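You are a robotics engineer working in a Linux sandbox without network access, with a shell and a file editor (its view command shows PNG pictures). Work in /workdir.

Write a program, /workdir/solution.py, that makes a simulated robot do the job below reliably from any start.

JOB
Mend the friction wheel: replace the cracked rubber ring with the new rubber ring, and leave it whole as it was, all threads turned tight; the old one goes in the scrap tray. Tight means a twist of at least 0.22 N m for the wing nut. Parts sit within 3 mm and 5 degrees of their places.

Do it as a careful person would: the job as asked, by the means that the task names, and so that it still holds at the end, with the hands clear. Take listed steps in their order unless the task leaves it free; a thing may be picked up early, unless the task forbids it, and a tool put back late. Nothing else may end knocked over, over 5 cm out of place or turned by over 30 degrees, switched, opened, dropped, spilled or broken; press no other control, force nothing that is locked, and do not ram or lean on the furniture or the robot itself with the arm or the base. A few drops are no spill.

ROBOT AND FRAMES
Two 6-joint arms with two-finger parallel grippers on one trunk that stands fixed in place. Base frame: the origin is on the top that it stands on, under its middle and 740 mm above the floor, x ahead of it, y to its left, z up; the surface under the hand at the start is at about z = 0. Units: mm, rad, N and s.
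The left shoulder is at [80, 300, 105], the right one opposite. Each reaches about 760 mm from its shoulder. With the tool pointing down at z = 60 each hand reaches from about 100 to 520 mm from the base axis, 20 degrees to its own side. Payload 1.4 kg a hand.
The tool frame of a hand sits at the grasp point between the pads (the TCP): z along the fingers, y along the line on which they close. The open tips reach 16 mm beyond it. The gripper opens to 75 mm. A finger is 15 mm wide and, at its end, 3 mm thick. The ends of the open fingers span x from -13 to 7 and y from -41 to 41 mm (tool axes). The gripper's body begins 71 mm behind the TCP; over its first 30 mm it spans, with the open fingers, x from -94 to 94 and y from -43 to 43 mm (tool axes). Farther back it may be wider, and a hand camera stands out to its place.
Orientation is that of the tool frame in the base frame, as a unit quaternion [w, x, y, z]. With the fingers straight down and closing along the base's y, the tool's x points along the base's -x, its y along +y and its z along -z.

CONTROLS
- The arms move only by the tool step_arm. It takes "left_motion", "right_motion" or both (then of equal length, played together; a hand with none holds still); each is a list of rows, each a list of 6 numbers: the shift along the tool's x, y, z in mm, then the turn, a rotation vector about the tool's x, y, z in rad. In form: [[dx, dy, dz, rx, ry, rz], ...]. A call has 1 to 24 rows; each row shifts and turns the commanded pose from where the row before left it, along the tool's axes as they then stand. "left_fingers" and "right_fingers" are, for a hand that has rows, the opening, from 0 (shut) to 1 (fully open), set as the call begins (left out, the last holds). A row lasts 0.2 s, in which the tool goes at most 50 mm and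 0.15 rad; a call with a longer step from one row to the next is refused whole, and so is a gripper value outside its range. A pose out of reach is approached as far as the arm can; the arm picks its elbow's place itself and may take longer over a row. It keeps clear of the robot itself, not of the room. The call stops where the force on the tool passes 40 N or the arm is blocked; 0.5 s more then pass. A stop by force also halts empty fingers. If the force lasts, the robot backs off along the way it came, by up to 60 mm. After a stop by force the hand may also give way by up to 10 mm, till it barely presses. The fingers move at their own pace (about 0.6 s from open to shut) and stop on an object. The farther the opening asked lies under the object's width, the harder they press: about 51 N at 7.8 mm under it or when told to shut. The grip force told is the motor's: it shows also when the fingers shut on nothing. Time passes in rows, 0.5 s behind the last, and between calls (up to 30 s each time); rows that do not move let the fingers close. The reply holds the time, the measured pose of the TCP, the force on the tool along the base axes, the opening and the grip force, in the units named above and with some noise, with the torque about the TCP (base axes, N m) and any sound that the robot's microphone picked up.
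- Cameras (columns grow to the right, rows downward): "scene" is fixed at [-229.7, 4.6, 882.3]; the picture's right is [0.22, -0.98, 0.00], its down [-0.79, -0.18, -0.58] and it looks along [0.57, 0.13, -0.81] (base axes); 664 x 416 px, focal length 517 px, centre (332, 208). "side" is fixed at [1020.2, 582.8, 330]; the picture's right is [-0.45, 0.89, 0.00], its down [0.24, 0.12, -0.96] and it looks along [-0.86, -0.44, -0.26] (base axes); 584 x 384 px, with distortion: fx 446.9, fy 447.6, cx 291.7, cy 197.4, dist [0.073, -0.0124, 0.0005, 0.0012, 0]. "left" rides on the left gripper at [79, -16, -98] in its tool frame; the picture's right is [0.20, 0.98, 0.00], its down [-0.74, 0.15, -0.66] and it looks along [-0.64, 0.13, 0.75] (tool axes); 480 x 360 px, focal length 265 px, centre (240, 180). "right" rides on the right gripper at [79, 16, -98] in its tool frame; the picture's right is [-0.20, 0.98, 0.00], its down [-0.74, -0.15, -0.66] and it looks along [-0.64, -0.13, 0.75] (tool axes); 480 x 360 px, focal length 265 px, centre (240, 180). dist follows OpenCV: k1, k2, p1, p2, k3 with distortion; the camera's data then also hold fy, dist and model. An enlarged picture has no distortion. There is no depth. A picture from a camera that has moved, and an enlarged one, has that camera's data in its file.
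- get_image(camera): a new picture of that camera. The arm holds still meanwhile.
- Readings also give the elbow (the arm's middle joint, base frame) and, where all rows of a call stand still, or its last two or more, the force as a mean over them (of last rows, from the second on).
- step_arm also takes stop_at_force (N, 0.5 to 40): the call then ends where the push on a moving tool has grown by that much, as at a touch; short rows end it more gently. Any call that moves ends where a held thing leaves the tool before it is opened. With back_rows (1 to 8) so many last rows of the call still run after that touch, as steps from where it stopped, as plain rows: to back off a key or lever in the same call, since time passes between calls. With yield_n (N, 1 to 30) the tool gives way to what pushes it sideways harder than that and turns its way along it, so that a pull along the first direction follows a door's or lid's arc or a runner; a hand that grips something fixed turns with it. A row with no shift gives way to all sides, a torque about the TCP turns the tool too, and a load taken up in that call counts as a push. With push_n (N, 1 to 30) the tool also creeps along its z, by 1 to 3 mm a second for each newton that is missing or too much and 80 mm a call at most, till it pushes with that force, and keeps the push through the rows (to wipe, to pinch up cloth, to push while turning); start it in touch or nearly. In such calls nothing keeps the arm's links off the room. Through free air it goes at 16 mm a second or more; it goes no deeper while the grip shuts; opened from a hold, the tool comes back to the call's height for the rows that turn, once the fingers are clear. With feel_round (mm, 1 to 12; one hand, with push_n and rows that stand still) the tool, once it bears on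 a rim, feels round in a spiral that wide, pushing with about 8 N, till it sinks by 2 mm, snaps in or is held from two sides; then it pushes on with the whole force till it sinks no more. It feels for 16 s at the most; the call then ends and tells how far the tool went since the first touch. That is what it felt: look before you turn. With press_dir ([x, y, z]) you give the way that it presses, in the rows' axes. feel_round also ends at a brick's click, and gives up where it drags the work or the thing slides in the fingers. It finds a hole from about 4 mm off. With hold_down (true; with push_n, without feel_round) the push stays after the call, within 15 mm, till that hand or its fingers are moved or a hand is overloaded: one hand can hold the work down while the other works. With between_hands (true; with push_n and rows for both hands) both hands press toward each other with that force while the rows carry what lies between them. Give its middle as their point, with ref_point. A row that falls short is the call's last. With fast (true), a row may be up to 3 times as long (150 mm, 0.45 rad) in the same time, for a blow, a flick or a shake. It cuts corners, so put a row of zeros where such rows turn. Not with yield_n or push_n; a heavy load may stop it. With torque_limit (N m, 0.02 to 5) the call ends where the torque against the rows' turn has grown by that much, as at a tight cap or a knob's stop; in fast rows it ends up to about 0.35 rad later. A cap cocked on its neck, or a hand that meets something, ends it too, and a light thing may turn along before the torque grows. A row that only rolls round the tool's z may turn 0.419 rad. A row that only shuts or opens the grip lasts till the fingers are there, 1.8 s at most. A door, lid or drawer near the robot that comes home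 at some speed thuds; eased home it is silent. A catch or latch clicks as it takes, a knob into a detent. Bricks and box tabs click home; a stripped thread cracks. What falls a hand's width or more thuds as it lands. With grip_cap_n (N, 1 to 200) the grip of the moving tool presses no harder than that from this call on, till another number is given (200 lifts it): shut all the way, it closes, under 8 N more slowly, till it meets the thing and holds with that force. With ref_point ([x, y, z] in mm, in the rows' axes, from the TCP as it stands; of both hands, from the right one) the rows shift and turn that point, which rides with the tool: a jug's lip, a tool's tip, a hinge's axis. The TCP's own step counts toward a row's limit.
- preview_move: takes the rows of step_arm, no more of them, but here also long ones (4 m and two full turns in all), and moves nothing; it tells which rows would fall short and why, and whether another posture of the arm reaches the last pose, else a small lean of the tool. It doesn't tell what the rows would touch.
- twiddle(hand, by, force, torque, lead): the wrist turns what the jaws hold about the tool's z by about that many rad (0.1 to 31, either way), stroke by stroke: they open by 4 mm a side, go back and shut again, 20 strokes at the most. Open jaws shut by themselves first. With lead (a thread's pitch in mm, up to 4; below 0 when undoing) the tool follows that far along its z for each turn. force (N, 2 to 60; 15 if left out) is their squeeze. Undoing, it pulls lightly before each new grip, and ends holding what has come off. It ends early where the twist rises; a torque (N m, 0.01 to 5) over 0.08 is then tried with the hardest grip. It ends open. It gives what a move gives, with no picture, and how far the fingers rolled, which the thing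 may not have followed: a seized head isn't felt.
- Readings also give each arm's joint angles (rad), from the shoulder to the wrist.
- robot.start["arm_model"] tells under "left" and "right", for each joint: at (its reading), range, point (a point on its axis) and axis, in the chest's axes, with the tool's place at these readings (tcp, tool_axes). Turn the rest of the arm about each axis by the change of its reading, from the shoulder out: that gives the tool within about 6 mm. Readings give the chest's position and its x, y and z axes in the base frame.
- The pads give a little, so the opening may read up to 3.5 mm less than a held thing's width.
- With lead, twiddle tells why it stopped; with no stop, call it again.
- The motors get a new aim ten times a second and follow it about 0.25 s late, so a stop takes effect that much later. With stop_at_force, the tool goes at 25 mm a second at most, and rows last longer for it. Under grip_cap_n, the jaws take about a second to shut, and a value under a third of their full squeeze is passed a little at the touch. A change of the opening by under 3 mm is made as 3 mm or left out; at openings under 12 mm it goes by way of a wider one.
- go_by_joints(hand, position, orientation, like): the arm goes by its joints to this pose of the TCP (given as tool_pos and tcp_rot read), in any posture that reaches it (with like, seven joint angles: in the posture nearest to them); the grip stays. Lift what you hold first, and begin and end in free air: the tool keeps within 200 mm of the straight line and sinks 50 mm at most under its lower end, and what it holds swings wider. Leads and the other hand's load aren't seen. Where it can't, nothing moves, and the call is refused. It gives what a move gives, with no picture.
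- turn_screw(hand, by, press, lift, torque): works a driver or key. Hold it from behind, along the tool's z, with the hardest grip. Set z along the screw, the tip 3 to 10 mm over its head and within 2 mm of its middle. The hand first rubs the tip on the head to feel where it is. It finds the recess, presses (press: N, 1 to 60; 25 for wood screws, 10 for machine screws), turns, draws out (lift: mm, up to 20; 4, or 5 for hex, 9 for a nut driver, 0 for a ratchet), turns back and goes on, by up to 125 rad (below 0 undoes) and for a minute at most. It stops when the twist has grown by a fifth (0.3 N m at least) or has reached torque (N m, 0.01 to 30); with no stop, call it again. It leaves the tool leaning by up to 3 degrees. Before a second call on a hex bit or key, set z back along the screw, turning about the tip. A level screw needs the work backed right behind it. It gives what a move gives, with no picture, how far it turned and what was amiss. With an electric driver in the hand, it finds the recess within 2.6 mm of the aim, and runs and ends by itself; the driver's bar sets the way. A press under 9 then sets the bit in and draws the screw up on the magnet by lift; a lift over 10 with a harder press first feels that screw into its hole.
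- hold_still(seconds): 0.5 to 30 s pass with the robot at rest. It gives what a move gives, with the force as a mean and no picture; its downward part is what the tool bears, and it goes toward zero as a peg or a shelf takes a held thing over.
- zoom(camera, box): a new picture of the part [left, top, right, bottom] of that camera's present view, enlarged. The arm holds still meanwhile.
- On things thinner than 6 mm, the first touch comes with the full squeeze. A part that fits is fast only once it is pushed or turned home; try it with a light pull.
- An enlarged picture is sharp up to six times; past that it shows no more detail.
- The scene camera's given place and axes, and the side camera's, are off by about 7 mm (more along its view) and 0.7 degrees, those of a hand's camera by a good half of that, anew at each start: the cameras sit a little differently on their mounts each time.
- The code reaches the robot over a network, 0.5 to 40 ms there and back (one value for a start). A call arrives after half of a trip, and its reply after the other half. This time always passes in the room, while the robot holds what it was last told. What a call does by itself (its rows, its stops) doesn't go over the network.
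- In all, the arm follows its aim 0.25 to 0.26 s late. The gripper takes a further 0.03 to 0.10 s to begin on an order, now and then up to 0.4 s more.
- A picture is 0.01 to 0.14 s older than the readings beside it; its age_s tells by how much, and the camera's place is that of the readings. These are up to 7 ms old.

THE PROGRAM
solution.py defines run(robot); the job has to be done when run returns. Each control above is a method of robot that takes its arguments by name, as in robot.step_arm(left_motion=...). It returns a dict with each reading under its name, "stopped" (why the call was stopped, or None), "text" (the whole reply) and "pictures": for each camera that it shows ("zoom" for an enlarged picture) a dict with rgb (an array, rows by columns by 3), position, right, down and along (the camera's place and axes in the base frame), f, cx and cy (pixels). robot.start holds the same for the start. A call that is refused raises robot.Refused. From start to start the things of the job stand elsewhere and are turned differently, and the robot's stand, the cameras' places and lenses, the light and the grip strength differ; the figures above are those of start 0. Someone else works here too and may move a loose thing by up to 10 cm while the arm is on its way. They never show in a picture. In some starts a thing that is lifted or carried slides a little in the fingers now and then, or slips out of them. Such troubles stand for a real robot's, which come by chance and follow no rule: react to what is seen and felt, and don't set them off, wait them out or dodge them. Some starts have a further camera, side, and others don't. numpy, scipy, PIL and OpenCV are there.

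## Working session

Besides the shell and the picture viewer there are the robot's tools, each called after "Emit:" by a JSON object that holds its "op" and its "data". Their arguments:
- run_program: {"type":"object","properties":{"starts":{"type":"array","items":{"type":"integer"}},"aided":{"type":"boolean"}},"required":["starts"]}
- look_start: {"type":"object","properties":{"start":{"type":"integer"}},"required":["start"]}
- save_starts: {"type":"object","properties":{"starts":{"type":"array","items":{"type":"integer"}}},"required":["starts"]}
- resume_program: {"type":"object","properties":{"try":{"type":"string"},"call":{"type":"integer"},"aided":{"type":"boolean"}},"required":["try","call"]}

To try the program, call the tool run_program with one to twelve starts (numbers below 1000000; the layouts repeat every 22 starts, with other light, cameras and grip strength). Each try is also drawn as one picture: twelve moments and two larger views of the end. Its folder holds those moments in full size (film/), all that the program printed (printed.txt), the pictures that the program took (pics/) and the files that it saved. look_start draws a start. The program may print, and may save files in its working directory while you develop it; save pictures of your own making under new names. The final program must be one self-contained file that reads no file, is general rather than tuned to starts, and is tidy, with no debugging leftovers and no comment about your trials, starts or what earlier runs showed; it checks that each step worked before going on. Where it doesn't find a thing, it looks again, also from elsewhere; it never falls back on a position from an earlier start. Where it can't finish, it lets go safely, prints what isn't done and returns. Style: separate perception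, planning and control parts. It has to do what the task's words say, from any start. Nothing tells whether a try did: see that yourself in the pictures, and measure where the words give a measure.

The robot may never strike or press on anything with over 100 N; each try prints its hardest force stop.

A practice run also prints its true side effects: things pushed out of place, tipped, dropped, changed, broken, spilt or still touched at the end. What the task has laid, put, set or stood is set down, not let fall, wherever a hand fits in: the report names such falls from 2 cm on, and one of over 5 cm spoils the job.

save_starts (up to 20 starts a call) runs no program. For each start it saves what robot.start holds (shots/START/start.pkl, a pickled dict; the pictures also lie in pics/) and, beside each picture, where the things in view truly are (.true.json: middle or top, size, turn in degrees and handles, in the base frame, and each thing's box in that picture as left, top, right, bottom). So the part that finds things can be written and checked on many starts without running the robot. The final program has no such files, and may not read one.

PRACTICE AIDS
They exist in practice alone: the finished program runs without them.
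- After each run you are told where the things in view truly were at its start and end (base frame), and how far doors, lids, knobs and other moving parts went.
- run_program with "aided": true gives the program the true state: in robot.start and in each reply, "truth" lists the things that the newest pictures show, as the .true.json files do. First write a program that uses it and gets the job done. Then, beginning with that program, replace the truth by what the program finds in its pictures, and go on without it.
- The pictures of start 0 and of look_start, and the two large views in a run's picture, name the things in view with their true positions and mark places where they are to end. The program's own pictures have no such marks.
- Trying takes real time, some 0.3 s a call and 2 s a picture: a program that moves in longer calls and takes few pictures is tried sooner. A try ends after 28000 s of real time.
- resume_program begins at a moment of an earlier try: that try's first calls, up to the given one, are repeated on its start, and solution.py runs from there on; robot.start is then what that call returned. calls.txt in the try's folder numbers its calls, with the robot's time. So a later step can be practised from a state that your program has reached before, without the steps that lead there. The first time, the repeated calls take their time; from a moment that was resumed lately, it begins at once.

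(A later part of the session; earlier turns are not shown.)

```bash
cd /workdir && cat src/p3*.py
```

```text
# --------------------------------------------------------------------------------------
# Control: one arm with its camera
# --------------------------------------------------------------------------------------

TRAVEL_HEIGHT = 100.0
EMPTY_OPENING = 6.0


class Failed(Exception):
    """A step that could not be done."""


class Missed(Exception):
    """A step that went amiss and is worth another look and try."""


class Slipped(Missed):
    """A part has left the fingers at about this pose."""

    def __init__(self, name, pose):
        super().__init__(f"the {name} slipped out of the fingers")
        self.name, self.pose = name, pose


class Link:
    """The robot and its latest readings."""

    def __init__(self, robot):
        self.robot, self.start, self.readings = robot, robot.start, robot.start

    def call(self, control, **arguments):
        reply = getattr(self.robot, control)(**arguments)
        DEBUG.log.append((control, arguments, reply))  # dev
        if "left_tool_pos" in reply:
            self.readings = reply
        return reply


class Arm:
    """Poses here are the readings put right by what the hand's camera has seen.

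    While the hand carries a thing, holds is its name and load is its pose in the tool's frame.
    """

    def __init__(self, link, side):
        self.link, self.side = link, side
        start, first = link.start, link.start["pictures"][side]
        self.kinematics = Kinematics(start["arm_model"][side], frame(np.array(start["chest axes"]).T, start["chest position"]))
        self.balance = colour_balance(first["rgb"])
        self.lens = {key: first[key] for key in ("f", "cx", "cy", "right", "down", "along", "position")} | {"rgb": None}
        self.picture_size = np.array(first["rgb"].shape[1::-1])
        self.camera = invert(self.read_pose) @ Picture(first, self.balance).pose
        self.offsets, self.correction = np.zeros(6), np.eye(4)
        self.commanded = self.reached
        self.holds, self.load = None, np.eye(4)

    def reading(self, name):
        return self.link.readings[f"{self.side}_{name}"]

    @property
    def angles(self):
        return np.array(self.reading("joint angles"))[JOINTS]

    @property
    def read_pose(self):
        w, x, y, z = self.reading("tcp_rot")
        return frame(Rotation.from_quat([x, y, z, w]).as_matrix(), self.reading("tool_pos"))

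    @property
    def reached(self):
        return self.kinematics.inverse(self.read_pose, self.angles)

    @property
    def pose(self):
        return self.correction @ self.kinematics.forward(self.reached + self.offsets)

    @property
    def aim(self):
        return self.correction @ self.kinematics.forward(self.commanded + self.offsets)

    @property
    def position(self):
        return self.pose[:3, 3]

    @property
    def opening(self):
        return self.reading("opening")

    @property
    def twist(self):
        """The torque that resists a clockwise turn."""
        return self.reading("wrist_torque")[2]

    @property  # dev
    def force(self):  # dev
        return np.array(self.reading("contact_force"))  # dev

    def azimuth(self, point):
        return self.kinematics.azimuth(point)

    def look(self, about=None, size=0.0):
        """A picture of the hand's camera, enlarged to so many mm round a point if one is given."""
        pose = self.pose
        if about is None:
            raw = self.link.call("get_image", camera=self.side)["pictures"][self.side]
        else:
            view = Picture(self.lens, self.balance, pose @ self.camera)
            share = np.clip(2 * view.focal * size / apply(invert(view.pose), about)[2] / self.picture_size[1], 1 / 6, 1)
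            extent = share * self.picture_size / 2
            middle = np.clip(view.project(about), extent, self.picture_size - extent)
            box = [int(round(value)) for value in (*(middle - extent), *(middle + extent))]
            raw = self.link.call("zoom", camera=self.side, box=box)["pictures"]["zoom"]
        DEBUG.notes.append((len(DEBUG.log) - 1, pose @ self.camera, pose, self.opening, self.balance))  # dev
        return Picture(raw, self.balance, pose @ self.camera, pose, self.opening)

    def solve(self, target, angles=None, margin=0.01):
        """The angles to command for a pose, or None if it is out of reach."""
        angles = self.kinematics.inverse(invert(self.correction) @ target, None if angles is None else angles + self.offsets)
        return angles - self.offsets if angles is not None and self.kinematics.allows(angles - self.offsets, margin) else None

    def solve_leaning(self, target, angles):
        """As solve, but the tool may lean outwards as little as the reach asks."""
        for lean in np.r_[np.arange(0, 0.15, 0.015), np.arange(0.15, 0.8, 0.05)]:
            solved = self.solve(self.kinematics.leaning(target, lean), angles)
            if solved is not None:
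                return solved
        raise Failed(f"the {self.side} arm can't reach {target[:3, 3].round()}")

    def follow(self, poses, opening=None, **options):
        """Plays one row a pose; returns why the robot stopped early, if it did."""
        rows, angles = [], self.commanded
        for pose in poses:
            previous, angles = angles, self.solve_leaning(pose, angles)
            rows += joint_rows(self.kinematics, previous, angles)
        if opening is not None:
            options[f"{self.side}_fingers"] = float(np.clip(opening / FULL_OPENING, 0, 1))
        stopped = None
        for first in range(0, len(rows), 24):
            reply = self.link.call("step_arm", **{f"{self.side}_motion": rows[first:first + 24]}, **options)
            stopped = reply["stopped"] or ("out of reach" if "out of reach" in reply["text"] else None)
            if DEBUG.extra() and 'torque grew' not in (stopped or ''): DEBUG.p('TEXT', DEBUG.extra(), self.opening)  # dev
            if stopped:
                break
        self.commanded = self.reached if stopped else angles
        if self.holds and (self.opening < EMPTY_OPENING or "left the tool" in (stopped or "")):
            slip, self.holds = Slipped(self.holds, self.pose @ self.load), None
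            DEBUG.p('SLIP', slip.name, DEBUG.desc(slip.pose), DEBUG.nut(self) if 'nut' in slip.name else DEBUG.truth(slip.name))  # dev
            raise slip
        return stopped

    def line(self, start, target, pace=30.0, swing=0.12):
        pivot = self.load[:3, 3] if self.holds else np.zeros(3)
        return straight_path(self.kinematics, start, target, pivot, pace, swing)

    def move(self, target, pace=30.0, rest=1, swing=0.12, **options):
        return self.follow(self.line(self.aim, target, pace, swing) + [target] * rest, **options)

    def trim(self, gain=0.6):
        """In free air, takes the lag of the soft joints into the next command."""
        self.commanded = self.commanded + gain * (self.reached - self.commanded)

    def settle(self, target, tolerance=0.7, tries=4):
        gain = 0.8
        for _ in range(tries):
            before = self.position
            if np.linalg.norm(before - target[:3, 3]) < tolerance:
                return
            self.trim(gain)
            self.move(target, rest=0)
            gain = 1.5 if np.linalg.norm(self.position - before) < 0.4 else 0.8

    def rise(self, height=TRAVEL_HEIGHT):
        if self.position[2] < height - 5:
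            self.move(shift(z=height - self.aim[2, 3]) @ self.aim, pace=15)
            self.trim()

    def travel(self, target, opening=None, roughly=False):
        """Goes up, across and down to a pose in free air; roughly, as far as the arm gets."""
        self.rise()
        above = shift(z=max(0, TRAVEL_HEIGHT - target[2, 3])) @ target
        poses = self.line(self.aim, above) + [above]
        if target[2, 3] < TRAVEL_HEIGHT:
            poses += self.line(above, target, 20) + [target]
        stopped = self.follow(poses, opening)
        if stopped and not roughly:
            raise Missed(f"the arm was held up: {stopped}")
        self.trim()

    def lower(self, target, beyond=20.0):
        """Goes down on a pose until something bears the tool; returns how far above the pose that was."""
        heights, aim = [self.position[2]], target
        for height in np.arange(self.aim[2, 3] - target[2, 3], -beyond, -3.5)[1:]:
            aim = shift(*at_height(target[:3, 3] - self.position, 0) / 2) @ aim
            self.move(shift(z=height) @ aim, rest=0)
            heights.append(self.position[2])
            if len(heights) > 3 and heights[-3] - heights[-1] < 1.5:
                return heights[-1] - target[2, 3]
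        return -np.inf

    def grasp(self, name, part, width):
        """Shuts the fingers on a thing of this width that lies at this pose."""
        opening = self.opening
        self.follow([self.aim] * 3, opening=0)
        if abs(self.opening - width) > 3.5:
            self.release(opening)
            raise Missed(f"the fingers didn't meet the {name}")
        self.holds, self.load = name, invert(self.pose) @ part

    def holding_at(self, pose):
        """The tool pose that puts the load at this pose."""
        return pose @ invert(self.load)

    def refit_load(self, fit, picture):
        seen = fit(picture, self.pose @ self.load)
        DEBUG.p('refit', None if seen is None else to_step(invert(self.pose @ self.load) @ seen) * [1, 1, 1, 57, 57, 57])  # dev
        if seen is not None:
            self.load = invert(self.pose) @ seen

    def release(self, opening):
        self.holds = None
        self.follow([self.aim] * 2, opening)
        self.commanded = self.reached

    def retreat(self):
        """Draws the hand back, high above its own side of the table."""
        self.travel(tool_down(self.kinematics.shoulder + [200, 0, 130], 0.0))
        self.travel(tool_down(self.kinematics.shoulder + [200, 0, 260], 0.0, 0.6))

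    def calibrate_camera(self):
        """Finds where the camera sits on the hand from its view of the fingers."""
        for azimuth in np.array([0.0, 0.45, 0.9]) * -np.sign(self.kinematics.shoulder[1]):
            self.travel(tool_down(self.kinematics.shoulder + 205 * direction(azimuth) + [0, 0, 120], azimuth), FULL_OPENING)
            picture = self.look(self.position, 42)
            picture.opening = None
            fit = fit_outlines(picture, self.pose, finger_outlines(self.opening), [24, 14, 8, 4, 2], [6] * 3 + [0.002] * 3)
            DEBUG.p('camera', fit.support, fit.seen, (invert(fit.pose) @ picture.pose)[:3, 3])  # dev
            if fit.holds(0.6) and fit.support.min() >= 3:
                self.camera = invert(fit.pose) @ picture.pose
                return
        raise Failed(f"the {self.side} camera shows its fingers too poorly")

    def calibrate_joints(self, sightings, wheel):
        """Finds the joints' offsets that make all sightings show one level wheel; returns its pose."""
        camera = self.camera

        def unpack(x):
            place = flat(at_height(wheel[:3, 3], 0) + x[6:9] * [10, 10, 2], yaw_of(wheel) + x[9] * 0.1)
            return x[:6] * 0.05, place, frame(turn(x[10:] * 0.007), np.zeros(3)) @ camera

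        def misfit(x):
            offsets, place, mount = unpack(x)
            errors = [to_step(invert(self.kinematics.forward(angles + offsets)) @ place @ invert(mount @ seen))
                      for angles, seen in sightings]
            return np.r_[(np.array(errors) / [0.5, 0.5, 0.5, 0.004, 0.004, 0.004]).ravel(), x]

        result = least_squares(misfit, np.zeros(13), loss="soft_l1", f_scale=2.0)
        self.offsets, place, self.camera = unpack(result.x)
        self.correction = shift(z=-place[2, 3])
        DEBUG.p('offsets', np.degrees(self.offsets), place[:3, 3], np.degrees(yaw_of(place)), 'rms', result.fun[:-13].reshape(-1, 6).std(0))  # dev
        return self.correction @ place


# --------------------------------------------------------------------------------------
# Control: turning a wing nut on its stud
# --------------------------------------------------------------------------------------

NUT_WIDTH, NUT_OPENING = 14.7, 30.0
ROLL_LIMIT = np.radians(110)
TIGHT_TWIST = 0.52


class Wrench:
    """Works a nut in half turns. Rolls count from the arm's azimuth, heights are those of the nut's underside."""

    def __init__(self, arm, name, stud, height):
        self.arm, self.name, self.stud, self.height = arm, name, stud, height
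        self.azimuth = arm.azimuth(stud)

    @property
    def roll(self):
        return wrap(heading_of(self.arm.aim) - self.azimuth)

    @property
    def nut(self):
        return flat(self.stud + [0, 0, self.height])

    def grip(self, roll, rise=0.0):
        """The fingers reach as low on the nut as the plate lets them."""
        return grip_from_above(self.nut, self.azimuth + roll, GRIP_HEIGHT + rise - min(self.height - NUT_SEAT, 2.5))

    def engage(self, near):
        """Looks how the wings stand and brings the open fingers down beside them, at a roll near this one."""
        arm = self.arm
        arm.release(NUT_OPENING)
        arm.travel(self.grip(near, 34))
        for _ in range(2):
            yaw = wing_yaw(arm.look(apply(self.nut, [0, 0, NUT_H]), 25), self.nut, "goldness")
            DEBUG.p('wings', np.degrees(yaw), DEBUG.nut(arm))  # dev
            roll = near + wrap(yaw - self.azimuth - near, np.pi)
            arm.move(self.grip(roll, 27))
            arm.trim()
        arm.move(self.grip(roll), pace=8)
        arm.settle(self.grip(roll), 1.5)

    def regrip(self, roll):
        """Lets go, rolls over the wings and comes down beside them."""
        above, turned, down = self.grip(self.roll, 32), self.grip(roll, 32), self.grip(roll)
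        poses = [self.arm.aim] * 2 + [above] * 2 + self.arm.line(above, turned, swing=0.4) + [turned, self.grip(roll, 12), down]
        self.arm.follow(poses, NUT_OPENING, fast=True)
        DEBUG.state(self.arm, 'regrip', down[:3, 3], quiet=True)  # dev
        if np.linalg.norm(self.arm.position - down[:3, 3]) > 6.5:
            raise Missed(f"the fingers came down on {self.name}")
        self.arm.trim()

    def stroke(self, roll, swing, pull=0.0, **options):
        """Shuts the fingers and turns, with a pull at the end if one is asked."""
        start = self.roll
        poses = [self.arm.aim] * 2 + self.arm.line(self.grip(start), self.grip(roll), swing=swing)
        stopped = self.arm.follow(poses + [self.grip(roll, pull)] * (2 if pull else 0), 0, fast=True, **options)
        DEBUG.state(self.arm, 'stroke %.1f' % self.height, self.grip(0.0)[:3, 3], quiet=True)  # dev
        if abs(self.arm.opening - NUT_WIDTH) > 3.5:
            raise Missed(f"the fingers lost {self.name}")
        self.height = np.clip(self.height + PITCH * (self.roll - start) / (2 * np.pi), NUT_SEAT, STUD_TOP - 1.5)
        return stopped

    def comes_away(self):
        """Whether the nut, which is being pulled, follows a further pull."""
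        for pull, rise in ((0, 5.5), (30, 15)):
            if pull:
                self.arm.move(self.grip(self.roll, pull))
            if self.arm.position[2] < self.grip(0.0)[2, 3] + rise:
                return False
        return True

    def undo(self):
        """Turns the nut until it comes away in the fingers."""
        self.engage(-0.3)
        self.stroke(ROLL_LIMIT, 0.14, pull=16)
        for _ in range(30):
            if self.comes_away():
                self.arm.holds, self.arm.load = self.name, invert(self.grip(0.0)) @ facing(self.nut, self.azimuth)
                return
            self.regrip(-np.pi / 2)
            self.stroke(np.pi / 2, 0.38, pull=16)
        raise Failed(f"{self.name} doesn't come off")

    def tighten(self):
        """From fingers beside the wings, turns the nut down until it is tight."""
        resisting = False
        for _ in range(80):
            if self.roll < (-ROLL_LIMIT if resisting else 0.05 - np.pi / 2):
                self.regrip(self.roll + np.pi)
            if resisting:
                self.stroke(self.roll - 0.06, 0.14)
                if self.arm.twist > TIGHT_TWIST:
                    return
                resisting = self.arm.twist > 0.18
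            else:
                swing = 0.3 if self.height > NUT_SEAT + 1.5 else 0.14
                resisting = bool(self.stroke(-np.pi / 2, swing, torque_limit=0.22)) or self.arm.twist > 0.18
        raise Failed(f"{self.name} doesn't get tight")
```

```bash
cd /workdir && cat src/p1*.py
```

```text
# --------------------------------------------------------------------------------------
# Perception: pictures
# --------------------------------------------------------------------------------------

TABLE_COLOUR = np.array([0.82, 1.0, 1.17])
FINGER_HULLS = (
    np.array([(6, 0, 16), (6, 2.5, 15), (-5, 0, 16), (-15.5, 0, 5), (-25, 0, -8), (6, 8.5, -14),
              (6, 11, -27), (12, 0, -27), (-38, 0, -30)]),
    np.array([(6, 11, -27), (12, 0, -27), (-38, 0, -30), (-55, 0, -68), (20, 0, -68), (20, 16, -70), (0, 40, -66)]))
PALM_HULL = np.array([(x, y, z) for x, z in ((-26, -66), (10, -90)) for y in (-110, 110)])


def colour_balance(rgb):
    """Gains that take a camera's colour cast away, judged by the table, the bluest large thing."""
    pixels = cv2.GaussianBlur(rgb.astype(np.float32), (0, 0), 2)[::4, ::4].reshape(-1, 3)
    pixels = pixels[pixels[:, 2] > 80]
    blueness = (pixels[:, 2] - pixels[:, 0]) / (pixels[:, 2] + pixels[:, 0])
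    table = np.median(pixels[blueness > np.percentile(blueness, 80)], 0)
    return (TABLE_COLOUR * table[1] / table).astype(np.float32)


class Picture:
    """A picture with its camera's pose; its properties are maps of one feature each."""

    def __init__(self, raw, balance, pose=None, tool=None, opening=None):
        self.rgb, self.balance = raw["rgb"], balance
        self.focal = raw["f"]
        self.centre = np.array([raw["cx"], raw["cy"]]) - 0.5
        axes = orthonormal(np.stack([raw["right"], raw["down"], raw["along"]], 1))
        self.pose = frame(axes, raw["position"]) if pose is None else pose
        self.tool, self.opening = tool, opening

    @property
    def eye(self):
        return self.pose[:3, 3]

    def project(self, points):
        local = apply(invert(self.pose), points)
        return self.centre + self.focal * local[..., :2] / np.maximum(local[..., 2:], 1e-3)

    def cast(self, pixels, height):
        """Where the rays through these pixels meet the level plane at this height."""
        pixels = np.asarray(pixels, float)
        rays = np.concatenate([(pixels - self.centre) / self.focal, np.ones(pixels.shape[:-1] + (1,))], -1)
        rays = rays @ self.pose[:3, :3].T
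        return self.eye + rays * (height - self.eye[2]) / np.minimum(rays[..., 2:], -1e-3)

    def sample(self, feature, pixels):
        """A feature at these pixels; NaN outside the picture."""
        grid = np.clip(pixels, -9, 9000).astype(np.float32)
        values = cv2.remap(getattr(self, feature).astype(np.float32), grid.reshape(len(grid), -1, 2), None,
                           cv2.INTER_LINEAR, borderMode=cv2.BORDER_CONSTANT, borderValue=float("nan"))
        return values.reshape(grid.shape[:-1])

    def shows(self, mask, points):
        """Whether these points of the room appear within a mask and clear of the gripper."""
        pixels = self.project(points)
        return (self.sample(mask, pixels) > 0.5) & (self.sample("hidden", pixels) < 0.5)

    def sees(self, points):
        return self.sample("hidden", self.project(points)) < 0.5

    @cached_property
    def smooth(self):
        return cv2.GaussianBlur(self.rgb.astype(np.float32), (0, 0), 0.7) * self.balance

    @cached_property
    def value(self):
        return self.smooth.max(2) / 100

    @cached_property
    def brightness(self):
        return np.log(self.smooth.mean(2) + 10)

    @cached_property
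    def goldness(self):
        return np.clip(self.smooth[..., :2].min(2) - self.smooth[..., 2], 0, None) / 100

    @cached_property
    def blueness(self):
        return (self.smooth[..., 2] - self.smooth[..., 0]) / (self.smooth[..., 2] + self.smooth[..., 0] + 10)

    @cached_property
    def redness(self):
        return (self.smooth[..., 0] - self.smooth[..., 1:].max(2)) / (self.smooth[..., 0] + 20)

    @cached_property
    def unlike_brown(self):
        return self.brightness + 3 * np.abs(self.blueness + 0.07)

    @cached_property
    def gold(self):
        return (self.goldness * 100 / (self.smooth[..., :2].max(2) + 20) > 0.27) & ~self.red

    @cached_property
    def red(self):
        return self.redness > 0.35

    @cached_property
    def table_value(self):
        blue = (self.blueness > 0.11) & (self.value > 0.7)
        return np.median(self.value[blue]) if blue.mean() > 0.02 else 1.5

    @cached_property
    def table(self):
        return (self.blueness > 0.105) & (self.value > 0.55 * self.table_value) & (self.value < 1.6 * self.table_value)

    @cached_property
    def black(self):
        return (self.value < 0.5 * self.table_value) & (self.blueness < 0.09) & ~self.red

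    @cached_property
    def brown(self):
        dull = (self.value > 0.42 * self.table_value) & (self.value < 1.25 * self.table_value)
        return dull & (self.blueness < -0.02) & ~self.red & ~self.gold

    @cached_property
    def hidden(self):
        """Where a hand's camera sees its own gripper."""
        mask = np.zeros(self.rgb.shape[:2], np.uint8)
        if self.opening is not None:
            hulls = [(hull + [0, self.opening / 2, 0]) * [1, side, 1] for hull in FINGER_HULLS for side in (-1, 1)]
            for hull in hulls + [PALM_HULL]:
                corners = self.project(apply(self.tool, hull)).round().astype(np.int32)
                cv2.fillConvexPoly(mask, cv2.convexHull(corners), 1)
            size = 2 * int(1 + self.focal / 250) + 1
            mask = cv2.dilate(mask, np.ones((size, size), np.uint8))
        return mask


# --------------------------------------------------------------------------------------
# Perception: fitting the outlines of a part to the edges in a picture
# --------------------------------------------------------------------------------------

# At an outline, the feature rises outwards (sign 1), falls (-1) or does either (0).
Outline = namedtuple("Outline", "points along outward feature sign threshold")
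Edge = namedtuple("Edge", "feature sign threshold")


class Fit(namedtuple("Fit", "pose support seen")):
    """A part's pose and, for each outline, how many points met an edge and how many were in view."""

    def holds(self, share=0.5, least=30):
        return self.support.sum() >= max(least, share * self.seen.sum())


def circle(centre, radius, count, edge):
    outward = direction(np.arange(count) * 2 * np.pi / count)
    return Outline(np.asarray(centre) + radius * outward, np.cross([0, 0, 1.0], outward), outward, *edge)


def segment(start, end, outward, count, edge):
    start, end = np.asarray(start, float), np.asarray(end, float)
    along = np.tile((end - start) / np.linalg.norm(end - start), (count, 1))
    return Outline(np.linspace(start, end, count), along, np.tile(np.asarray(outward, float), (count, 1)), *edge)


def silhouette(centre, section, eye, outer, count, edge):
    """The outer or inner silhouette, seen from the eye, of a round part with this (radius, height) section."""
    outline, eye = circle(centre, 0, count, edge), eye - centre
    angles = np.arctan2(section[:, 0] - (outline.outward @ eye)[:, None], eye[2] - section[:, 1])
    radii, heights = section[angles.argmax(1) if outer else angles.argmin(1)].T
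    return outline._replace(points=outline.points + outline.outward * radii[:, None] + np.outer(heights, [0, 0, 1]))


def find_edges(picture, pose, outline, reach):
    """The strongest edge within so many pixels across each point of an outline."""
    at = picture.project(apply(pose, outline.points))
    tangent = picture.project(apply(pose, outline.points + 0.1 * outline.along)) - at
    normal = tangent[:, ::-1] * [1, -1] / (np.linalg.norm(tangent, axis=1, keepdims=True) + 1e-9)
    outward = picture.project(apply(pose, outline.points + 0.1 * outline.outward)) - at
    normal *= np.sign((outward * normal).sum(1, keepdims=True))
    offsets = np.arange(-reach - 1, reach + 1.01, 0.5)
    profile = picture.sample(outline.feature, at[:, None] + offsets[:, None] * normal[:, None])
    slope = np.nan_to_num(profile[:, 4:] - profile[:, :-4])
    slope = slope * outline.sign if outline.sign else np.abs(slope)
    rows, best = np.arange(len(at)), slope.argmax(1)
    peak = np.clip(best, 1, slope.shape[1] - 2)
    before, top, after = (slope[rows, peak + k] for k in (-1, 0, 1))
    fraction = np.clip(0.25 * (before - after) / np.minimum(before - 2 * top + after, -1e-9), -0.5, 0.5)
    edges = at + (offsets[peak + 2] + fraction)[:, None] * normal
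    visible = picture.sample("hidden", at) < 0.1
    found = visible & (best == peak) & (top > outline.threshold) & (picture.sample("hidden", edges) < 0.1)
    return visible, found, edges, normal


def fit_outlines(picture, pose, outlines, reaches, freedom):
    """Refines a pose; freedom is how far it may be off along and about its own axes."""
    freedom, step = np.asarray(freedom, float), np.zeros(6)
    points = np.concatenate([outline.points for outline in outlines])

    def misfit(trial):
        return ((picture.project(apply(pose @ from_step(trial * freedom), points)) - edges) * normals).sum(1)

    for reach in reaches:
        matches = [find_edges(picture, pose @ from_step(step * freedom), outline, reach) for outline in outlines]
        visible, found, edges, normals = (np.concatenate(column) for column in zip(*matches))
        for scale in np.geomspace(reach / 2, max(0.4, reach / 8), 6):
            error = misfit(step)
            slopes = np.stack([(misfit(step + 1e-4 * unit) - error) / 1e-4 for unit in np.eye(6)], 1) * found[:, None]
            weighted = slopes.T / (scale ** 2 + error ** 2)
            step = step - np.linalg.solve(weighted @ slopes + np.eye(6), weighted @ error + step)
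    starts = np.cumsum([0] + [len(outline.points) for outline in outlines[:-1]])
    close = found & (np.abs(misfit(step)) < 1.0)
    DEBUG.fit = (picture, pose @ from_step(step * freedom), outlines)  # dev
    return Fit(pose @ from_step(step * freedom), np.add.reduceat(close * 1, starts), np.add.reduceat(visible * 1, starts))


def finger_outlines(opening):
    edges = [((4.2, 0, 16), (-3.3, 0, 16), (0, 0, 1)), ((-6.3, 0, 14.5), (-14.8, 0, 5.5), (-1, 0, 1)),
             ((-16.6, 0, 3), (-24.2, 0, -7.4), (-1, 0, 0.6)), ((5.8, 4.1, 8.8), (5.6, 8.2, -12.8), (0, 1, 0))]
    offset = np.array([0, opening / 2, 0])
    return [segment((start + offset) * mirror, (end + offset) * mirror, outward * mirror, 12, Edge("value", 1, 0.08))
            for start, end, outward in edges for mirror in np.array([(1, -1, 1), (1, 1, 1)])]


ANY_EDGE = Edge("brightness", 0, 0.08)
INTO_GOLD, OUT_OF_GOLD = Edge("goldness", 1, 0.15), Edge("goldness", -1, 0.15)


def plate_outlines(height=0.0):
    return [circle((0, 0, height + PLATE_EDGE), PLATE_R, 160, OUT_OF_GOLD),
            circle((0, 0, height + HUB_TOP), HUB_BORE, 48, ANY_EDGE),
            circle((0, 0, height + HUB_TOP), HUB_R, 48, ANY_EDGE)]


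def hole_outlines(eye):
    section = np.array([(HOLE_R, 0), (HOLE_R, PLATE_H)])
    return [silhouette(stud, section, eye, False, 32, INTO_GOLD) for stud in STUDS]


def stud_outlines(studs=range(3)):
    return [circle(STUDS[k] + [0, 0, STUD_TOP], STUD_TOP_R, 24, ANY_EDGE) for k in studs]


def stud_head_outlines(stud, eye):
    """The flanks and the far side of a stud's head, against the plate."""
    edge, away = Edge("blueness", -1, 0.08), direction(np.arctan2(*(stud - eye)[1::-1]))
    head = silhouette(stud, STUD_HEAD, eye, True, 48, edge)
    far = head.outward @ away > 0
    sides = np.outer([1, -1], np.cross(away, [0, 0, 1]))
    return [Outline(head.points[far], head.along[far], head.outward[far], *edge)] + [
        segment(at_height(stud + STUD_R * side, STUD_TOP - 5), at_height(stud + STUD_R * side, STUD_TOP - 1), side, 6, edge)
        for side in sides]


def wheel_outlines(nuts):
    """The wheel with its plate on and tight nuts on these studs."""
    return (plate_outlines(PLATE_SEAT) + stud_outlines(k for k in range(3) if k not in nuts)
            + [circle(STUDS[k] + [0, 0, NUT_SEAT + NUT_H], NUT_R, 32, INTO_GOLD) for k in nuts])


def ring_outlines(eye, mask):
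    feature = "value" if mask == "black" else "unlike_brown"
    return [silhouette(np.zeros(3), RING_SECTION, eye, sign > 0, 120, Edge(feature, sign, 0.14)) for sign in (1, -1)]


# --------------------------------------------------------------------------------------
# Perception: finding the things
# --------------------------------------------------------------------------------------

CELL = 5.0
GRID = np.stack(np.meshgrid(np.arange(0, 900, CELL), np.arange(-750, 750, CELL), [0.0], indexing="ij"), -1)[:, :, 0]
Spot = namedtuple("Spot", "position score")


def from_above(picture, mask, height):
    """A mask as it lies on the table's grid, for things at this height."""
    points = GRID + [0, 0, height]
    steep = apart(points, picture.eye) < 3.5 * (picture.eye[2] - height)
    return picture.shows(mask, points) & steep


def spot_round(picture, height, bands, spokes=24):
    """The middle of the round thing that best shows each band's mask at that band's radius."""
    maps = {mask: from_above(picture, mask, height) for _, mask in bands}
    votes = np.zeros(GRID.shape[:2], np.float32)
    for way in direction(np.arange(spokes) * 2 * np.pi / spokes)[:, :2]:
        votes += np.all([np.roll(maps[mask], -np.round(radius * way / CELL).astype(int), (0, 1)) for radius, mask in bands], 0)
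    votes = cv2.GaussianBlur(votes, (0, 0), 1.0) / spokes
    best = np.unravel_index(votes.argmax(), votes.shape)
    return Spot(GRID[best], votes[best])


def spot_wheel(picture):
    return spot_round(picture, PLATE_SEAT, [(28, "gold"), (60, "gold"), (90, "table")])


def spot_plate(picture):
    return spot_round(picture, PLATE_H, [(28, "gold"), (60, "gold"), (78, "table")])


def spot_ring(picture, mask):
    return spot_round(picture, RING_H / 2, [(38, "table"), (RING_WALL_R, mask), (97, "table")])


def spot_tray(picture):
    """The square that holds the most red and the least bare table; its position ends with its yaw."""
    red, table = from_above(picture, "red", TRAY_RIM / 2), from_above(picture, "table", TRAY_RIM / 2)
    evidence = red.astype(np.float32) - table
    x, y = np.meshgrid(*[np.arange(-30, 31) * CELL] * 2, indexing="ij")
    best = Spot(None, -np.inf)
    for yaw in np.radians(np.arange(0, 90, 5)):
        extent = np.maximum(abs(x * np.cos(yaw) + y * np.sin(yaw)), abs(y * np.cos(yaw) - x * np.sin(yaw)))
        square = (extent < TRAY_HALF + CELL).astype(np.float32)
        scores = cv2.filter2D(evidence, -1, square / square.sum(), borderType=cv2.BORDER_CONSTANT)
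        at = np.unravel_index(scores.argmax(), scores.shape)
        if scores[at] > best.score:
            best = Spot(np.r_[GRID[at], yaw], scores[at])
    return best


def stud_yaw(picture, pose, height):
    """The turn of a plate that lays its three studs, holes or nuts on what isn't gold."""
    marks = np.concatenate([circle(stud + [0, 0, height], radius, 12, ANY_EDGE).points for stud in STUDS for radius in (2, 4)])
    yaws = np.radians(np.arange(120.0))
    points = np.array([apply(pose @ spin(yaw), marks) for yaw in yaws])
    hits = (picture.sees(points) & ~picture.shows("gold", points)).sum(1)
    return yaws[np.convolve(np.tile(hits, 3), np.ones(5), "same")[120:240].argmax()]


def fit_rim(picture, spot, height):
    """The pose, but for its yaw, of a plate whose underside lies this far above the pose."""
    rim = plate_outlines(height)[:1]
    return fit_outlines(picture, flat(spot.position), rim, [28, 20, 12, 5], [12, 12, 10, 0.07, 0.07, 0]).pose


def find_wheel(picture):
    """The whole wheel, nuts on."""
    spot = spot_wheel(picture)
    if spot.score < 0.1:
        return None
    pose = fit_rim(picture, spot, PLATE_SEAT)
    pose = pose @ spin(stud_yaw(picture, pose, NUT_SEAT + NUT_H))
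    outlines, freedom = wheel_outlines(range(3)), [10, 10, 10, 0.07, 0.07, 0.1]
    pose = fit_outlines(picture, pose, outlines[:1] + outlines[3:], [10, 5], freedom).pose
    fit = fit_outlines(picture, pose, outlines, [3, 2], freedom)
    return fit.pose if fit.holds(0.55, 120) else None


def fit_plate(picture, pose, slack=4.0):
    eye, freedom = apply(invert(pose), picture.eye), [slack] * 3 + [slack / 80] * 3
    pose = fit_outlines(picture, pose, plate_outlines()[:1], [4 * slack, 2 * slack, 4], freedom[:5] + [0]).pose
    pose = pose @ spin(wrap(stud_yaw(picture, pose, PLATE_EDGE), 2 * np.pi / 3))
    fit = fit_outlines(picture, pose, plate_outlines() + hole_outlines(eye), [4, 3, 2], freedom)
    return fit.pose if fit.holds(0.55, 100) and (fit.support[3:] > 8).sum() >= 2 else None


def find_plate(picture):
    """The plate lying on the table."""
    spot = spot_plate(picture)
    return fit_plate(picture, fit_rim(picture, spot, 0)) if spot.score > 0.1 else None


def fit_ring(picture, pose, mask, slack=4.0, tilt=0.04):
    for reaches in ([3 * slack, 1.5 * slack], [4, 2]):
        outlines = ring_outlines(apply(invert(pose), picture.eye), mask)
        fit = fit_outlines(picture, pose, outlines, reaches, [slack] * 3 + [tilt, tilt, 0])
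        pose = fit.pose
    return pose if fit.holds(0.5, 60) else None


def find_ring(picture, mask):
    """The black or the brown ring lying on the table."""
    spot = spot_ring(picture, mask)
    return fit_ring(picture, flat(spot.position), mask, 7.0, 0.07) if spot.score > 0.1 else None


def fit_tray(picture, pose, slack=15.0):
    for reaches in ([2 * slack, slack], [6, 3]):
        sides = silhouette(np.zeros(3), TRAY_SECTION, apply(invert(pose), picture.eye), True, 4, ANY_EDGE)
        outlines = [segment(middle - 80 * along, middle + 80 * along, outward, 30, Edge("redness", -1, 0.15))
                    for middle, along, outward in zip(*sides[:3])]
        fit = fit_outlines(picture, pose, outlines, reaches, np.array([1, 1, 0.5, 0.001, 0.001, 0.006]) * slack)
        pose = fit.pose
    return pose if (fit.support >= 6).sum() >= 3 and fit.holds(0.6) else None


def find_tray(picture):
    spot = spot_tray(picture)
    return fit_tray(picture, flat(spot.position[:3], spot.position[3])) if spot.score > 0.15 else None


def wing_yaw(picture, nut, feature):
    """The turn of an upright nut that lays the crests of its wings on the least of a background's feature."""
    crests = np.array([(side * radius, y, height) for radius, height in WING_CREST for side in (-1, 1) for y in (-1, 0, 1)])
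    yaws = np.radians(np.arange(0, 180, 3.0))
    points = np.array([apply(nut @ spin(yaw), crests) for yaw in yaws])
    values = picture.sample(feature, picture.project(points))
    background = np.nanmedian(values)
    evidence = np.where(picture.sees(points), background - values, 0).sum(1)
    return yaws[np.convolve(np.tile(evidence, 3), np.ones(3), "same")[60:120].argmax()]


def nut_outlines(outer=ANY_EDGE, inner=ANY_EDGE):
    """The edges of a nut's top face; its flanks mirror what is round it."""
    return [circle((0, 0, NUT_H), NUT_R, 60, outer), circle((0, 0, NUT_H), NUT_BORE, 40, inner)]


def spot_nut(picture, near, within, but=()):
    """The upright nut on the table that shows best within so far of a place: a grey top round a bore."""
    steps = np.arange(-within - 30, within + 30, 0.7)
    points = np.stack(np.meshgrid(near[0] + steps, near[1] + steps, [near[2] + NUT_H], indexing="ij"), -1)[:, :, 0]
    seen = picture.sees(points)
    grey = np.nan_to_num(np.clip(1 - picture.sample("blueness", picture.project(points)) / 0.15, 0, 1)) * seen
    clutter = seen & ~picture.shows("table", points)
    radius = np.hypot(*np.meshgrid(*[np.arange(-40, 41) * 0.7] * 2))

    def mean(image, inner, outer):
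        band = ((radius >= inner) & (radius < outer)).astype(np.float32)
        return cv2.filter2D(image.astype(np.float32), -1, band / band.sum())

    scores = mean(grey, NUT_BORE + 0.5, NUT_R - 0.5) - mean(grey, NUT_R + 1, NUT_R + 4) - 2 * mean(clutter, 20, 28)
    scores *= (apart(points, near) < within) * mean(seen, 0, NUT_R + 4)
    for other in but:
        scores *= apart(points, other) > WING_R
    best = np.unravel_index(scores.argmax(), scores.shape)
    return Spot(at_height(points[best], near[2]), scores[best])


def find_nut(picture, near, within, but=()):
    """A nut standing on the table, with x along its wings."""
    spot = spot_nut(picture, near, within, but)
    if spot.score < 0.3:
        return None
    outlines = nut_outlines(Edge("blueness", 1, 0.04), Edge("blueness", -1, 0.04))
    fit = fit_outlines(picture, flat(spot.position), outlines, [5, 3, 2], [2, 2, 1, 0, 0, 0])
    return fit.pose @ spin(wing_yaw(picture, fit.pose, "blueness")) if fit.holds(0.35, 25) else None


def fit_held_nut(picture, pose):
    """A nut between the fingers, which fix its place along y."""
    pose = fit_outlines(picture, pose, nut_outlines(), [30, 15, 6], [3, 0.3, 2, 0, 0, 0]).pose
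    fit = fit_outlines(picture, pose, nut_outlines(), [5, 2], [2, 0.3, 2, 0, 0.05, 0])
    return fit.pose if fit.holds(0.45, 30) else None


def fit_stud(picture, stud):
    """The place of a bare stud that stands out of the plate."""
    outlines = stud_head_outlines(np.zeros(3), picture.eye - stud)
    fit = fit_outlines(picture, flat(stud), outlines, [picture.focal / 50, picture.focal / 150 + 1, 2], [2, 2, 0, 0, 0, 0])
    return fit.pose[:3, 3] if fit.holds(0.55, 20) else None


# For each large thing: how it is spotted from afar, and how and from what height its pose is found.
Finder = namedtuple("Finder", "spot find height", defaults=[220.0])
RING_MASKS = {"old ring": "brown", "new ring": "black"}
FINDERS = {"wheel": Finder(spot_wheel, find_wheel), "plate": Finder(spot_plate, find_plate), "tray": Finder(spot_tray, find_tray, 300.0),
           **{name: Finder(partial(spot_ring, mask=mask), partial(find_ring, mask=mask)) for name, mask in RING_MASKS.items()}}
```

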